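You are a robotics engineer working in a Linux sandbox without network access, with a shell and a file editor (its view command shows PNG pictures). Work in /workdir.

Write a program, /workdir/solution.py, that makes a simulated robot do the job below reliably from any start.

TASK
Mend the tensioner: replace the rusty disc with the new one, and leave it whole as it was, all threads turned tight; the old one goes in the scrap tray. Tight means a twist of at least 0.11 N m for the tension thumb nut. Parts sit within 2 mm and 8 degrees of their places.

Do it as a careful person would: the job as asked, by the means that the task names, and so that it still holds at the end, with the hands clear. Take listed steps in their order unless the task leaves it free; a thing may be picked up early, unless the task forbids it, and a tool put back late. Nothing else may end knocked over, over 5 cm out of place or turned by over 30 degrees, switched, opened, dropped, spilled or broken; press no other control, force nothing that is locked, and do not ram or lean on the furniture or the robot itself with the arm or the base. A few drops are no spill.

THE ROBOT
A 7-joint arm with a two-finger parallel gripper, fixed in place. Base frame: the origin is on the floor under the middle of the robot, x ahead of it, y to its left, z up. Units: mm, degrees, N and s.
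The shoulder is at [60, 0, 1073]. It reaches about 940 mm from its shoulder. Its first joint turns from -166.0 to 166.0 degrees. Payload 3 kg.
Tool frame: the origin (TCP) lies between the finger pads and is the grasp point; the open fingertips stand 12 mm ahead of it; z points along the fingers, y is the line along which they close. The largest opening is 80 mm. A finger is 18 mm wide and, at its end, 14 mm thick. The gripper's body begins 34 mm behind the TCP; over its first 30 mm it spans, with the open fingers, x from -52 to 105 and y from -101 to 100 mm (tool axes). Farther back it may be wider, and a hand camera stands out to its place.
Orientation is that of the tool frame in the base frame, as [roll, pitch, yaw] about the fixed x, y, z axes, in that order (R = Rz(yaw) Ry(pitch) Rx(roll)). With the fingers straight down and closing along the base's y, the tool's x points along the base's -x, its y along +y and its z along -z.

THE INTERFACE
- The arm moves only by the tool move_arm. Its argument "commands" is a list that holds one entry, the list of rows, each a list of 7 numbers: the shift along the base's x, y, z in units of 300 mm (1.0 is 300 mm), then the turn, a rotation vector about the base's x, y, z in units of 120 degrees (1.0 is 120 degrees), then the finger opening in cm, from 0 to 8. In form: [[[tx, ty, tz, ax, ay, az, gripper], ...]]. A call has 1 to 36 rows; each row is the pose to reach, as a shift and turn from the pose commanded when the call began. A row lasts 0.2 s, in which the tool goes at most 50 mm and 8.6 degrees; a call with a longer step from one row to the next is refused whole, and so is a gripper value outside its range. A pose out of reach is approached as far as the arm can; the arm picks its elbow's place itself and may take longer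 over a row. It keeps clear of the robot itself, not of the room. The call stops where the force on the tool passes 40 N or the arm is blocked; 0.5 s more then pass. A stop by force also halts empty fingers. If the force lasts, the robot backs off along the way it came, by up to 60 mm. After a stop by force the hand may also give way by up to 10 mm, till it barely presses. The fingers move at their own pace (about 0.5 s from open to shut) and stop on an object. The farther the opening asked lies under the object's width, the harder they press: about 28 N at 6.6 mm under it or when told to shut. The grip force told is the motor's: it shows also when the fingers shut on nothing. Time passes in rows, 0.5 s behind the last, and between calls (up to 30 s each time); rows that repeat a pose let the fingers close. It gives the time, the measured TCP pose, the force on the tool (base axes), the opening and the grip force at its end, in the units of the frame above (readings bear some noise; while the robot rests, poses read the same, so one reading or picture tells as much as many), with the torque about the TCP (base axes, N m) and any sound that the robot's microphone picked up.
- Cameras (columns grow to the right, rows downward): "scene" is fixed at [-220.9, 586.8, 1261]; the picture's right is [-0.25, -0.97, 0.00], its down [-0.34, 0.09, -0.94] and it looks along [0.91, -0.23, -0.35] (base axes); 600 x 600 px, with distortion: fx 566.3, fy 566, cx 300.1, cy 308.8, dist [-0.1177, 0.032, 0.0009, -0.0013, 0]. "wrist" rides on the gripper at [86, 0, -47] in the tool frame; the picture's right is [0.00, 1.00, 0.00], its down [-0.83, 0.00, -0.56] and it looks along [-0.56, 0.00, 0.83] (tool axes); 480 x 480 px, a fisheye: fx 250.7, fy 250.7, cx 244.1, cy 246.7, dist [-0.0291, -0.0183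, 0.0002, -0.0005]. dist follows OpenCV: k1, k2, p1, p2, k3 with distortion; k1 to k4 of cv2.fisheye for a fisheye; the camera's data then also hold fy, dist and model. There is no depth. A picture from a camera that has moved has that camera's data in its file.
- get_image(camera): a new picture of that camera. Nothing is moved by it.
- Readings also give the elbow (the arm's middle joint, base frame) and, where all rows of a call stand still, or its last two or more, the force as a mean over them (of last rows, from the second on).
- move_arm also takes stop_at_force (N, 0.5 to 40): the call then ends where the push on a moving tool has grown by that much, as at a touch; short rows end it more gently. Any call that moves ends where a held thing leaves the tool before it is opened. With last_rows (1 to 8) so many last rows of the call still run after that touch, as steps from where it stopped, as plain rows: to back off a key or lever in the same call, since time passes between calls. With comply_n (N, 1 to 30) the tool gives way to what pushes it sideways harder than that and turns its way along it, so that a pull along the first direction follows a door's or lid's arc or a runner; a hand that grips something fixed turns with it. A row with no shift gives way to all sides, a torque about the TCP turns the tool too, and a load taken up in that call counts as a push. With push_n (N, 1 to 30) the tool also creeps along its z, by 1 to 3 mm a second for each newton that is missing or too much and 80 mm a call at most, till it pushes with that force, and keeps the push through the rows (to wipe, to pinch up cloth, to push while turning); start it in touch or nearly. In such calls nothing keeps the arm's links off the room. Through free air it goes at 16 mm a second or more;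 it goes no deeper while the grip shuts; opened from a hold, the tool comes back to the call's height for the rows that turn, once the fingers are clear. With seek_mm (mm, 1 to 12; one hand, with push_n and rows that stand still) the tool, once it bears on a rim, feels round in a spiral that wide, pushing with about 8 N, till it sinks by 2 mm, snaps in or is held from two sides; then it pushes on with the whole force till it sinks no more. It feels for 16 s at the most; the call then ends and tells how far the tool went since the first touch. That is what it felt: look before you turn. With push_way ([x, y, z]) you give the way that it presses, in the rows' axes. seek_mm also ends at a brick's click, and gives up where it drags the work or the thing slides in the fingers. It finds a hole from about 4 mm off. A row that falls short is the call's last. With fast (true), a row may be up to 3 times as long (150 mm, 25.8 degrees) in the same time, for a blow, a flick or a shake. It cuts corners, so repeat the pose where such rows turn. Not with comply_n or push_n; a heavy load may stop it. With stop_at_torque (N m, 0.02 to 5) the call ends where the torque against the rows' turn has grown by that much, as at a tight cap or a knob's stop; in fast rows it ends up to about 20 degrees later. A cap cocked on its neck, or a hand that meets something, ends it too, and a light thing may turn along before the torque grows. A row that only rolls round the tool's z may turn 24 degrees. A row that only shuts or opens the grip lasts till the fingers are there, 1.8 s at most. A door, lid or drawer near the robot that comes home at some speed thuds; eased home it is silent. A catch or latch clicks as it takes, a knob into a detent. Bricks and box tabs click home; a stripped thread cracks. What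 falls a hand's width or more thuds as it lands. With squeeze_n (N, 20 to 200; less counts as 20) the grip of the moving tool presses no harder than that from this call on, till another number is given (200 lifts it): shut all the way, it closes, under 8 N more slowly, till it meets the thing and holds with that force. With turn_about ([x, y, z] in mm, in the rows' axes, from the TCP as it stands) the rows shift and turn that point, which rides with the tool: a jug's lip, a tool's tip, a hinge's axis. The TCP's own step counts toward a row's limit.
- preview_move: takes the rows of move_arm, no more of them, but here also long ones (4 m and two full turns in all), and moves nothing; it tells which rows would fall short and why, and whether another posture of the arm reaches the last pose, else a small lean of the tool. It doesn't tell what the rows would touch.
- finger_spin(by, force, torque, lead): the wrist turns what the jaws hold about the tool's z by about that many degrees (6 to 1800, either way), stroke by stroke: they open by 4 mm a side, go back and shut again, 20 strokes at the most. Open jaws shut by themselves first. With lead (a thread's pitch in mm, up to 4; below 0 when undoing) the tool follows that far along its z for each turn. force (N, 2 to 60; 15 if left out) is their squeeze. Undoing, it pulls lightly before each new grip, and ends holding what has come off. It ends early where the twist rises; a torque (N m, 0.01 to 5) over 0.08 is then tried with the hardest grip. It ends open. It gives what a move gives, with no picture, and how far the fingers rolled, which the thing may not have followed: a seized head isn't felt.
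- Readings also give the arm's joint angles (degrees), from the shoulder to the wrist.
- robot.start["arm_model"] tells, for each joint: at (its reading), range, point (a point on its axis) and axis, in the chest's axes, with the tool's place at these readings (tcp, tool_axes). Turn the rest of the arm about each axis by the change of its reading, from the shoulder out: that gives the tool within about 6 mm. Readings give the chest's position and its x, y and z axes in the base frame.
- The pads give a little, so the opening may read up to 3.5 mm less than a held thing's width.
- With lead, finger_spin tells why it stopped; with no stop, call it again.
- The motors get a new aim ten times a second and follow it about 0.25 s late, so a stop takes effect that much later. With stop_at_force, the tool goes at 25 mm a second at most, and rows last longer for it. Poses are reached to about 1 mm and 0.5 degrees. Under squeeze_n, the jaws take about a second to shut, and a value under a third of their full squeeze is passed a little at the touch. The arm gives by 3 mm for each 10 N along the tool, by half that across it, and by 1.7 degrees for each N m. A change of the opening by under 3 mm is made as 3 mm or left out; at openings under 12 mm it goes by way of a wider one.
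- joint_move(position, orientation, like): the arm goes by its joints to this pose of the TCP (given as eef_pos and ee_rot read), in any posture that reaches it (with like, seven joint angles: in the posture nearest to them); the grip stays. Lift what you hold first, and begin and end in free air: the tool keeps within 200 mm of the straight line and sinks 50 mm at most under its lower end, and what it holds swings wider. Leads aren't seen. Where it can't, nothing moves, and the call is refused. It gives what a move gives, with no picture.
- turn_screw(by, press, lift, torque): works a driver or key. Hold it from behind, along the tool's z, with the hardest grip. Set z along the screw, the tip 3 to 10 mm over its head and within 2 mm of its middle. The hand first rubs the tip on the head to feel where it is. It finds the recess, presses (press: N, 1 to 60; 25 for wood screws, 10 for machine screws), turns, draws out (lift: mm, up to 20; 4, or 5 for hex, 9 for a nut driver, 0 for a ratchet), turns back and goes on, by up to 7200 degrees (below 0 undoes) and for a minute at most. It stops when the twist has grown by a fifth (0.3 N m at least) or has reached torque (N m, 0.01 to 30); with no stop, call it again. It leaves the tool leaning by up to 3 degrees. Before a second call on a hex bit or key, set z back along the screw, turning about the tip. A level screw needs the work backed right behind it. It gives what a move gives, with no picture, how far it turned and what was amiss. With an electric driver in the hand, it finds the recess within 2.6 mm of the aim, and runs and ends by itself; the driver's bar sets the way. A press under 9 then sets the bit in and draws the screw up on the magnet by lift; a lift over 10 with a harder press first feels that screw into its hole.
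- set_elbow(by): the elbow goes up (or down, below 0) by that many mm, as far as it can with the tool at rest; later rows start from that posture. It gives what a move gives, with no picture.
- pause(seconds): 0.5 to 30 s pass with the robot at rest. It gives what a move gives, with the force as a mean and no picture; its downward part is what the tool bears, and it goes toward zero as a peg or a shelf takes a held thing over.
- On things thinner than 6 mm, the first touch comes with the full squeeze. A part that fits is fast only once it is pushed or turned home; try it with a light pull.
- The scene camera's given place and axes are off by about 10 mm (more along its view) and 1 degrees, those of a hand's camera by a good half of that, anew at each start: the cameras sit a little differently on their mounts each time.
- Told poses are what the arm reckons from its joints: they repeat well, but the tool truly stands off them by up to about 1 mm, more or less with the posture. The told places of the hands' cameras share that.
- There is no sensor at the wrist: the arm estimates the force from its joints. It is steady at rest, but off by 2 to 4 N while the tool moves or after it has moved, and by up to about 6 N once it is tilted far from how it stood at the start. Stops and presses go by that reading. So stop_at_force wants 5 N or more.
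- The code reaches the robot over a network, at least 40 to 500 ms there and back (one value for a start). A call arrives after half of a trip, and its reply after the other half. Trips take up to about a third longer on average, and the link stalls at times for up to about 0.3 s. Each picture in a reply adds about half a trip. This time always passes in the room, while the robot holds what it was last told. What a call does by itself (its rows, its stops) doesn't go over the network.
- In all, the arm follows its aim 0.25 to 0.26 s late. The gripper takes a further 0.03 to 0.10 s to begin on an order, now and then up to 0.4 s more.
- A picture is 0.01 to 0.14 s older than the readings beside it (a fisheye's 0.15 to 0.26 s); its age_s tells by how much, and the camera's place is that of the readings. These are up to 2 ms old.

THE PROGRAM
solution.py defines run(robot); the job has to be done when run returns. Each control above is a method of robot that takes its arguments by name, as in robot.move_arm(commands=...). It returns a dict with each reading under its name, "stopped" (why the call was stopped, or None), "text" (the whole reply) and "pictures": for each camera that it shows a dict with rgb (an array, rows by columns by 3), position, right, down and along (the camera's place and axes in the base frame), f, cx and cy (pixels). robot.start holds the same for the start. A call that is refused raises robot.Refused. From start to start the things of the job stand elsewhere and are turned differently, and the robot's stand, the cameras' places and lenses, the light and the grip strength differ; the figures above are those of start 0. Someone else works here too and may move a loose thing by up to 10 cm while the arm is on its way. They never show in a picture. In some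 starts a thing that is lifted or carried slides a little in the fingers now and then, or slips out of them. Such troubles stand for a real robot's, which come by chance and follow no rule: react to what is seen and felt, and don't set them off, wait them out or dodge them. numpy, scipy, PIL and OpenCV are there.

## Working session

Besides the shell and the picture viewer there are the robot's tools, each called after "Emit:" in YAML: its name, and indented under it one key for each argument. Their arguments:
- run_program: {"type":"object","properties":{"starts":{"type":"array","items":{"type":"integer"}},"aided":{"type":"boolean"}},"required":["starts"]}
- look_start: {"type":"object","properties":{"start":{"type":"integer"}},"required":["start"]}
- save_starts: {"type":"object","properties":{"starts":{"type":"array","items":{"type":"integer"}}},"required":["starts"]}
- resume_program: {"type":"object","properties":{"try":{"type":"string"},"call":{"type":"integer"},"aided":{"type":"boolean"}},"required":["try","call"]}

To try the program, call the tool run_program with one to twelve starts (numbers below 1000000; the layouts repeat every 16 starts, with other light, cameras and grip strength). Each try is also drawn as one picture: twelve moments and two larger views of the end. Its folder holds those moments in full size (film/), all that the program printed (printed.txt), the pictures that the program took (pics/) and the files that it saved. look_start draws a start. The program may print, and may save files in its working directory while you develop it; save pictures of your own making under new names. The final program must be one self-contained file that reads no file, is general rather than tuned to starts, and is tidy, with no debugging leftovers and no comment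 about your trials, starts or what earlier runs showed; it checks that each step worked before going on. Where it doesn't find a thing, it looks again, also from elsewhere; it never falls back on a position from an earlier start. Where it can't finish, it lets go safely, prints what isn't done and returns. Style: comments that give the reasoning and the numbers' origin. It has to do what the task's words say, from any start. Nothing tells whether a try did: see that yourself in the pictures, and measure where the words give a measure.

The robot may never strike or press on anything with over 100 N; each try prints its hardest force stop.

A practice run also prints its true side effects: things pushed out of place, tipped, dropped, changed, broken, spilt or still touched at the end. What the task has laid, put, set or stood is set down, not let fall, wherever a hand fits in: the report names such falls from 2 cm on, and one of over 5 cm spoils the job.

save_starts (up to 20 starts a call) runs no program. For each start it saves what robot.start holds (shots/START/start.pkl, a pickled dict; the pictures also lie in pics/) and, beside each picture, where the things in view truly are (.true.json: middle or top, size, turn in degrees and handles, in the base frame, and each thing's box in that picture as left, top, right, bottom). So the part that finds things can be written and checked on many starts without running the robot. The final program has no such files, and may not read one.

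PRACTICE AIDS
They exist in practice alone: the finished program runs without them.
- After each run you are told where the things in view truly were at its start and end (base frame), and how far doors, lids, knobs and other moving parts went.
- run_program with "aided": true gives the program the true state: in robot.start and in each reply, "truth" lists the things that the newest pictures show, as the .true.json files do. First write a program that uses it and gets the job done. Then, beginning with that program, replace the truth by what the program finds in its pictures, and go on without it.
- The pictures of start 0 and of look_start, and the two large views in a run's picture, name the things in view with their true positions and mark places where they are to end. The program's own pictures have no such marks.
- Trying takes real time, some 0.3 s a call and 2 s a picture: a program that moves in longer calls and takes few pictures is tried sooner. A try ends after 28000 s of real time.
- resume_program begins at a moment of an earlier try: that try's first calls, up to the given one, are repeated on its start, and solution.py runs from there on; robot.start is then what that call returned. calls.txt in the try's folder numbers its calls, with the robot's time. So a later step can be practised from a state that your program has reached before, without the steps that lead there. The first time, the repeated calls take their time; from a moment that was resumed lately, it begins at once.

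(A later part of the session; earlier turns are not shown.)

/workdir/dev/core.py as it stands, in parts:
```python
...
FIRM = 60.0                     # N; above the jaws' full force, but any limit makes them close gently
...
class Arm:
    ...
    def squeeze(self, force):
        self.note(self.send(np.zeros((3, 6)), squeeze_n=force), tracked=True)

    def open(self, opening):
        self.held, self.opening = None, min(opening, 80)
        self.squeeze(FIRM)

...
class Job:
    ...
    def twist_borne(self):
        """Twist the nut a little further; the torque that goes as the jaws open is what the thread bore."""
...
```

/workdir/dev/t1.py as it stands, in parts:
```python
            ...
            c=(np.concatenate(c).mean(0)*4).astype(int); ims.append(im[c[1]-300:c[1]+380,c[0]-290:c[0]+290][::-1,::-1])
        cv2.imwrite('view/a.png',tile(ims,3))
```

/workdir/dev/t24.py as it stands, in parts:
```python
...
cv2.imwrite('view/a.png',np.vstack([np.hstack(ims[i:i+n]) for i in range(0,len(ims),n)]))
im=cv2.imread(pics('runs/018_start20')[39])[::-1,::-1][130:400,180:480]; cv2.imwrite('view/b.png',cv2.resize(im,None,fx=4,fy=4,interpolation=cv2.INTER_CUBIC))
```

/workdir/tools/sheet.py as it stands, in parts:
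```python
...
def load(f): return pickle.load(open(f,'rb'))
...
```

Emit:
run_program:
  starts: [60,61,62,63,64,65,66,67,68,69,70,71]

```text
start 60: the program ran to its end; ended at 954 s after 330 calls; force stops 0; side effects: none; picture: runs/043_start60/film.png
truly, at the start (base frame, mm): disc middle [462.0, 634.0, 842.0], turned -45.0 degrees; disc middle [576.0, 576.0, 889.0], turned -45.0 degrees; release washer middle [576.0, 576.0, 895.0], turned -45.0 degrees; beehive spring middle [576.0, 576.0, 907.0], turned -45.0 degrees; tension thumb nut middle [576.0, 576.0, 923.0], turned -45.0 degrees; rusty disc middle [576.0, 576.0, 884.0], turned -45.0 degrees; scrap tray top [637.0, 429.0, 824.0], turned -35.0 degrees
truly, at the end (base frame, mm): 
Done: the new disc is in, the nut is tight and the rusty disc lies in the tray.

start 61: the program ran to its end; ended at 860 s after 333 calls; force stops 0; side effects: none; picture: runs/043_start61/film.png
truly, at the start (base frame, mm): disc middle [391.0, 705.0, 842.0], turned -45.0 degrees; disc middle [506.0, 647.0, 889.0], turned -45.0 degrees; release washer middle [506.0, 647.0, 895.0], turned -45.0 degrees; beehive spring middle [506.0, 647.0, 907.0], turned -45.0 degrees; tension thumb nut middle [506.0, 647.0, 923.0], turned -45.0 degrees; rusty disc middle [506.0, 647.0, 884.0], turned -45.0 degrees; scrap tray top [599.0, 473.0, 824.0], turned -50.0 degrees; scrap tray middle [599.0, 473.0, 832.0], turned -50.0 degrees; tensioner block middle [506.0, 647.0, 874.0], turned -45.0 degrees
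truly, at the end (base frame, mm): disc middle [506.0, 647.0, 884.0], turned -45.0 degrees; disc middle [506.0, 647.0, 889.0], turned -45.0 degrees; release washer middle [506.0, 647.0, 895.0], turned -45.0 degrees; beehive spring middle [506.0, 647.0, 907.0], turned -45.0 degrees; tension thumb nut middle [506.0, 647.0, 923.0], turned -69.0 degrees; rusty disc middle [600.0, 473.0, 826.0], turned -45.0 degrees; scrap tray top [599.0, 473.0, 824.0], turned -50.0 degrees; tensioner block middle [506.0, 647.0, 874.0], turned -45.0 degrees; pegboard middle [371.0, 767.0, 833.0], turned -45.0 degrees; scrap tray middle [599.0, 473.0, 832.0], turned -50.0 degrees; belt pack middle [742.0, 700.0, 875.0], turned -39.0 degrees; belt pack middle [742.0, 700.0, 853.0], turned -42.0 degrees; belt pack middle [742.0, 700.0, 831.0], turned -45.0 degrees; polythene tube middle [318.0, 955.0, 820.0], its own corners [[194.0, 937.0, 820.0], [301.0, 831.0, 820.0], [442.0, 972.0, 820.0], [336.0, 1078.0, 820.0]], 100% lying open; belt pack middle [870.0, 573.0, 831.0], turned -49.0 degrees
Done: the new disc is in, the nut is tight and the rusty disc lies in the tray.

start 62: the program ran to its end; ended at 887 s after 325 calls; force stops 0; side effects: none; picture: runs/043_start62/film.png
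truly, at the start (base frame, mm): disc middle [497.0, 528.0, 842.0], turned -45.0 degrees; disc middle [612.0, 470.0, 889.0], turned -45.0 degrees; release washer middle [612.0, 470.0, 895.0], turned -45.0 degrees; beehive spring middle [612.0, 470.0, 907.0], turned -45.0 degrees; tension thumb nut middle [612.0, 470.0, 923.0], turned -45.0 degrees; rusty disc middle [612.0, 470.0, 884.0], turned -45.0 degrees; scrap tray top [740.0, 379.0, 824.0], turned -45.0 degrees; pegboard middle [477.0, 590.0, 833.0], turned -45.0 degrees; polythene tube middle [424.0, 778.0, 820.0], its own corners [[301.0, 760.0, 820.0], [407.0, 654.0, 820.0], [548.0, 795.0, 820.0], [442.0, 902.0, 820.0]], 100% lying open
truly, at the end (base frame, mm): disc middle [611.0, 470.0, 884.0], turned -46.0 degrees; disc middle [611.0, 470.0, 889.0], turned -44.0 degrees; release washer middle [612.0, 470.0, 895.0], turned -44.0 degrees; beehive spring middle [611.0, 470.0, 907.0], turned -44.0 degrees; tension thumb nut middle [611.0, 470.0, 923.0], turned -61.0 degrees; rusty disc middle [730.0, 390.0, 826.0], turned -45.0 degrees; scrap tray top [740.0, 379.0, 824.0], turned -45.0 degrees; tensioner block middle [611.0, 470.0, 874.0], turned -45.0 degrees; scrap tray middle [740.0, 379.0, 832.0], turned -45.0 degrees; pegboard middle [477.0, 590.0, 833.0], turned -45.0 degrees; belt pack middle [849.0, 523.0, 875.0], turned -39.0 degrees; belt pack middle [849.0, 523.0, 853.0], turned -42.0 degrees; belt pack middle [849.0, 523.0, 831.0], turned -45.0 degrees; polythene tube middle [424.0, 778.0, 820.0], its own corners [[301.0, 760.0, 820.0], [407.0, 654.0, 820.0], [548.0, 795.0, 820.0], [442.0, 902.0, 820.0]], 100% lying open; belt pack middle [976.0, 396.0, 831.0], turned -49.0 degrees
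Done: the new disc is in, the nut is tight and the rusty disc lies in the tray.

start 63: the program ran to its end; ended at 880 s after 330 calls; force stops 0; side effects: none; picture: runs/043_start63/film.png
truly, at the start (base frame, mm): disc middle [426.0, 599.0, 842.0], turned -45.0 degrees; disc middle [541.0, 541.0, 889.0], turned -45.0 degrees; release washer middle [541.0, 541.0, 895.0], turned -45.0 degrees; beehive spring middle [541.0, 541.0, 907.0], turned -45.0 degrees; tension thumb nut middle [541.0, 541.0, 923.0], turned -45.0 degrees; rusty disc middle [541.0, 541.0, 884.0], turned -45.0 degrees; scrap tray top [569.0, 376.0, 824.0], turned -29.0 degrees; scrap tray middle [569.0, 376.0, 832.0], turned -29.0 degrees; tensioner block middle [541.0, 541.0, 874.0], turned -45.0 degrees; pegboard middle [407.0, 661.0, 833.0], turned -45.0 degrees
truly, at the end (base frame, mm): disc middle [541.0, 541.0, 884.0], turned -45.0 degrees; disc middle [541.0, 541.0, 889.0], turned -45.0 degrees; release washer middle [541.0, 541.0, 895.0], turned -45.0 degrees; beehive spring middle [541.0, 541.0, 907.0], turned -45.0 degrees; tension thumb nut middle [541.0, 541.0, 923.0], turned -61.0 degrees; rusty disc middle [570.0, 375.0, 826.0], turned -45.0 degrees; scrap tray top [569.0, 376.0, 824.0], turned -29.0 degrees; tensioner block middle [541.0, 541.0, 874.0], turned -45.0 degrees; scrap tray middle [569.0, 376.0, 832.0], turned -29.0 degrees; pegboard middle [407.0, 661.0, 833.0], turned -45.0 degrees; belt pack middle [778.0, 594.0, 875.0], turned -39.0 degrees; belt pack middle [778.0, 594.0, 853.0], turned -42.0 degrees; belt pack middle [778.0, 594.0, 831.0], turned -45.0 degrees; polythene tube middle [354.0, 849.0, 820.0], its own corners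 [[230.0, 831.0, 820.0], [336.0, 725.0, 820.0], [477.0, 866.0, 820.0], [371.0, 972.0, 820.0]], 100% lying open; belt pack middle [905.0, 467.0, 831.0], turned -49.0 degrees
Done: the new disc is in, the nut is tight and the rusty disc lies in the tray.

start 64: the program ran to its end; ended at 889 s after 333 calls; force stops 0; side effects: none; picture: runs/043_start64/film.png
truly, at the start (base frame, mm): disc middle [426.0, 670.0, 842.0], turned -45.0 degrees; disc middle [541.0, 612.0, 889.0], turned -45.0 degrees; release washer middle [541.0, 612.0, 895.0], turned -45.0 degrees; beehive spring middle [541.0, 612.0, 907.0], turned -45.0 degrees; tension thumb nut middle [541.0, 612.0, 923.0], turned -45.0 degrees; rusty disc middle [541.0, 612.0, 884.0], turned -45.0 degrees; scrap tray top [581.0, 445.0, 824.0], turned -65.0 degrees; scrap tray middle [581.0, 445.0, 832.0], turned -65.0 degrees
truly, at the end (base frame, mm): disc middle [541.0, 610.0, 884.0], turned -46.0 degrees; disc middle [541.0, 610.0, 889.0], turned -46.0 degrees; release washer middle [541.0, 610.0, 895.0], turned -46.0 degrees; beehive spring middle [541.0, 611.0, 907.0], turned -47.0 degrees; tension thumb nut middle [540.0, 611.0, 923.0], turned -89.0 degrees; rusty disc middle [582.0, 446.0, 826.0], turned -45.0 degrees; scrap tray top [582.0, 445.0, 824.0], turned -65.0 degrees; tensioner block middle [540.0, 611.0, 874.0], turned -46.0 degrees; scrap tray middle [582.0, 445.0, 832.0], turned -65.0 degrees; pegboard middle [407.0, 732.0, 833.0], turned -45.0 degrees; belt pack middle [778.0, 665.0, 875.0], turned -39.0 degrees; belt pack middle [778.0, 665.0, 853.0], turned -42.0 degrees; belt pack middle [778.0, 665.0, 831.0], turned -45.0 degrees; polythene tube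 middle [354.0, 919.0, 820.0], its own corners [[230.0, 902.0, 820.0], [336.0, 795.0, 820.0], [477.0, 937.0, 820.0], [371.0, 1043.0, 820.0]], 100% lying open; belt pack middle [905.0, 537.0, 831.0], turned -49.0 degrees
Done: the new disc is in, the nut is tight and the rusty disc lies in the tray.

start 65: the program ran to its end; ended at 865 s after 335 calls; force stops 0; side effects: none; picture: runs/043_start65/film.png
truly, at the start (base frame, mm): disc middle [532.0, 564.0, 842.0], turned -45.0 degrees; disc middle [647.0, 506.0, 889.0], turned -45.0 degrees; release washer middle [647.0, 506.0, 895.0], turned -45.0 degrees; beehive spring middle [647.0, 506.0, 907.0], turned -45.0 degrees; tension thumb nut middle [647.0, 506.0, 923.0], turned -45.0 degrees; rusty disc middle [647.0, 506.0, 884.0], turned -45.0 degrees; scrap tray top [716.0, 359.0, 824.0], turned -50.0 degrees
truly, at the end (base frame, mm): disc middle [647.0, 505.0, 884.0], turned -45.0 degrees; disc middle [647.0, 505.0, 889.0], turned -45.0 degrees; release washer middle [647.0, 505.0, 895.0], turned -45.0 degrees; beehive spring middle [647.0, 505.0, 907.0], turned -45.0 degrees; tension thumb nut middle [647.0, 505.0, 923.0], turned -62.0 degrees; rusty disc middle [717.0, 357.0, 826.0], turned -46.0 degrees; scrap tray top [716.0, 359.0, 824.0], turned -50.0 degrees; tensioner block middle [647.0, 505.0, 874.0], turned -45.0 degrees; scrap tray middle [716.0, 359.0, 832.0], turned -50.0 degrees; pegboard middle [513.0, 626.0, 833.0], turned -45.0 degrees; belt pack middle [884.0, 559.0, 875.0], turned -39.0 degrees; belt pack middle [884.0, 559.0, 853.0], turned -42.0 degrees; belt pack middle [884.0, 559.0, 831.0], turned -45.0 degrees; polythene tube middle [460.0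, 813.0, 820.0], its own corners [[336.0, 795.0, 820.0], [442.0, 689.0, 820.0], [583.0, 831.0, 820.0], [477.0, 937.0, 820.0]], 100% lying open; belt pack middle [1011.0, 431.0, 831.0], turned -49.0 degrees
Done: the new disc is in, the nut is tight and the rusty disc lies in the tray.

start 66: the program ran to its end; ended at 888 s after 341 calls; force stops 0; side effects: none; picture: runs/043_start66/film.png
truly, at the start (base frame, mm): disc middle [320.0, 564.0, 842.0], turned -45.0 degrees; disc middle [435.0, 506.0, 889.0], turned -45.0 degrees; release washer middle [435.0, 506.0, 895.0], turned -45.0 degrees; beehive spring middle [435.0, 506.0, 907.0], turned -45.0 degrees; tension thumb nut middle [435.0, 506.0, 923.0], turned -45.0 degrees; rusty disc middle [435.0, 506.0, 884.0], turned -45.0 degrees; scrap tray top [510.0, 372.0, 824.0], turned -54.0 degrees; tensioner block middle [435.0, 506.0, 874.0], turned -45.0 degrees; scrap tray middle [510.0, 372.0, 832.0], turned -54.0 degrees; pegboard middle [301.0, 626.0, 833.0], turned -45.0 degrees
truly, at the end (base frame, mm): 
The good disc slipped out of the fingers.
Done: the new disc is in, the nut is tight and the rusty disc lies in the tray.

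start 67: the program ran to its end; ended at 950 s after 330 calls; force stops 0; side effects: none; picture: runs/043_start67/film.png
truly, at the start (base frame, mm): disc middle [426.0, 528.0, 842.0], turned -45.0 degrees; disc middle [541.0, 470.0, 889.0], turned -45.0 degrees; release washer middle [541.0, 470.0, 895.0], turned -45.0 degrees; beehive spring middle [541.0, 470.0, 907.0], turned -45.0 degrees; tension thumb nut middle [541.0, 470.0, 923.0], turned -45.0 degrees; rusty disc middle [541.0, 470.0, 884.0], turned -45.0 degrees; scrap tray top [689.0, 361.0, 824.0], turned -41.0 degrees
truly, at the end (base frame, mm): 
Done: the new disc is in, the nut is tight and the rusty disc lies in the tray.

start 68: the program ran to its end; ended at 873 s after 349 calls; force stops 0; side effects: none; picture: runs/043_start68/film.png
truly, at the start (base frame, mm): disc middle [462.0, 564.0, 842.0], turned -45.0 degrees; disc middle [576.0, 506.0, 889.0], turned -45.0 degrees; release washer middle [576.0, 506.0, 895.0], turned -45.0 degrees; beehive spring middle [576.0, 506.0, 907.0], turned -45.0 degrees; tension thumb nut middle [576.0, 506.0, 923.0], turned -45.0 degrees; rusty disc middle [576.0, 506.0, 884.0], turned -45.0 degrees; scrap tray top [685.0, 406.0, 824.0], turned -71.0 degrees; tensioner leaflet middle [871.0, 148.0, 953.0], turned -49.0 degrees
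truly, at the end (base frame, mm): 
The washer slipped out of the fingers.
Done: the new disc is in, the nut is tight and the rusty disc lies in the tray.

start 69: the program ran to its end; ended at 918 s after 332 calls; force stops 0; side effects: none; picture: runs/043_start69/film.png
truly, at the start (base frame, mm): disc middle [426.0, 599.0, 842.0], turned -45.0 degrees; disc middle [541.0, 541.0, 889.0], turned -45.0 degrees; release washer middle [541.0, 541.0, 895.0], turned -45.0 degrees; beehive spring middle [541.0, 541.0, 907.0], turned -45.0 degrees; tension thumb nut middle [541.0, 541.0, 923.0], turned -45.0 degrees; rusty disc middle [541.0, 541.0, 884.0], turned -45.0 degrees; scrap tray top [605.0, 372.0, 824.0], turned -66.0 degrees; pegboard middle [407.0, 661.0, 833.0], turned -45.0 degrees; tensioner block middle [541.0, 541.0, 874.0], turned -45.0 degrees
truly, at the end (base frame, mm): 
Done: the new disc is in, the nut is tight and the rusty disc lies in the tray.

start 70: the program ran to its end; ended at 832 s after 324 calls; force stops 0; side effects: none; picture: runs/043_start70/film.png
truly, at the start (base frame, mm): disc middle [320.0, 634.0, 842.0], turned -45.0 degrees; disc middle [435.0, 576.0, 889.0], turned -45.0 degrees; release washer middle [435.0, 576.0, 895.0], turned -45.0 degrees; beehive spring middle [435.0, 576.0, 907.0], turned -45.0 degrees; tension thumb nut middle [435.0, 576.0, 923.0], turned -45.0 degrees; rusty disc middle [435.0, 576.0, 884.0], turned -45.0 degrees; scrap tray top [579.0, 464.0, 824.0], turned -24.0 degrees
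truly, at the end (base frame, mm): disc middle [435.0, 576.0, 884.0], turned -47.0 degrees; disc middle [435.0, 576.0, 889.0], turned -45.0 degrees; release washer middle [434.0, 576.0, 895.0], turned -43.0 degrees; beehive spring middle [434.0, 576.0, 907.0], turned -42.0 degrees; tension thumb nut middle [434.0, 576.0, 923.0], turned -67.0 degrees; rusty disc middle [575.0, 482.0, 826.0], turned -45.0 degrees; scrap tray top [580.0, 465.0, 824.0], turned -24.0 degrees; tensioner block middle [434.0, 576.0, 874.0], turned -45.0 degrees; pegboard middle [301.0, 696.0, 833.0], turned -45.0 degrees; scrap tray middle [580.0, 465.0, 832.0], turned -24.0 degrees; belt pack middle [672.0, 629.0, 875.0], turned -39.0 degrees; belt pack middle [672.0, 629.0, 853.0], turned -42.0 degrees; belt pack middle [672.0, 629.0, 831.0], turned -45.0 degrees; polythene tube middle [247.0, 884.0, 820.0], its own corners [[124.0, 866.0, 820.0], [230.0, 760.0, 820.0], [371.0, 902.0, 820.0], [265.0, 1008.0, 820.0]], 100% lying open; belt pack middle [799.0, 502.0, 831.0], turned -49.0 degrees
Done: the new disc is in, the nut is tight and the rusty disc lies in the tray.

start 71: the program ran to its end; ended at 888 s after 338 calls; force stops 1, the hardest at 40 N; side effects: none; picture: runs/043_start71/film.png
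truly, at the start (base frame, mm): disc middle [391.0, 634.0, 842.0], turned -45.0 degrees; disc middle [506.0, 576.0, 889.0], turned -45.0 degrees; release washer middle [506.0, 576.0, 895.0], turned -45.0 degrees; beehive spring middle [506.0, 576.0, 907.0], turned -45.0 degrees; tension thumb nut middle [506.0, 576.0, 923.0], turned -45.0 degrees; rusty disc middle [506.0, 576.0, 884.0], turned -45.0 degrees; scrap tray top [584.0, 469.0, 824.0], turned -71.0 degrees
truly, at the end (base frame, mm): disc middle [505.0, 576.0, 884.0], turned -45.0 degrees; disc middle [505.0, 576.0, 889.0], turned -45.0 degrees; release washer middle [505.0, 576.0, 895.0], turned -44.0 degrees; beehive spring middle [506.0, 575.0, 907.0], turned -45.0 degrees; tension thumb nut middle [505.0, 576.0, 923.0], turned -75.0 degrees; rusty disc middle [585.0, 469.0, 826.0], turned -45.0 degrees; scrap tray top [584.0, 469.0, 824.0], turned -71.0 degrees; tensioner block middle [505.0, 576.0, 874.0], turned -45.0 degrees; scrap tray middle [584.0, 469.0, 832.0], turned -71.0 degrees; pegboard middle [371.0, 696.0, 833.0], turned -45.0 degrees; belt pack middle [742.0, 629.0, 875.0], turned -39.0 degrees; belt pack middle [742.0, 629.0, 853.0], turned -42.0 degrees; belt pack middle [742.0, 629.0, 831.0], turned -45.0 degrees; polythene tube middle [318.0, 884.0, 820.0], its own corners [[194.0, 866.0, 820.0], [301.0, 760.0, 820.0], [442.0, 902.0, 820.0], [336.0, 1008.0, 820.0]], 100% lying open; belt pack middle [870.0, 502.0, 831.0], turned -49.0 degrees
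Done: the new disc is in, the nut is tight and the rusty disc lies in the tray.
```

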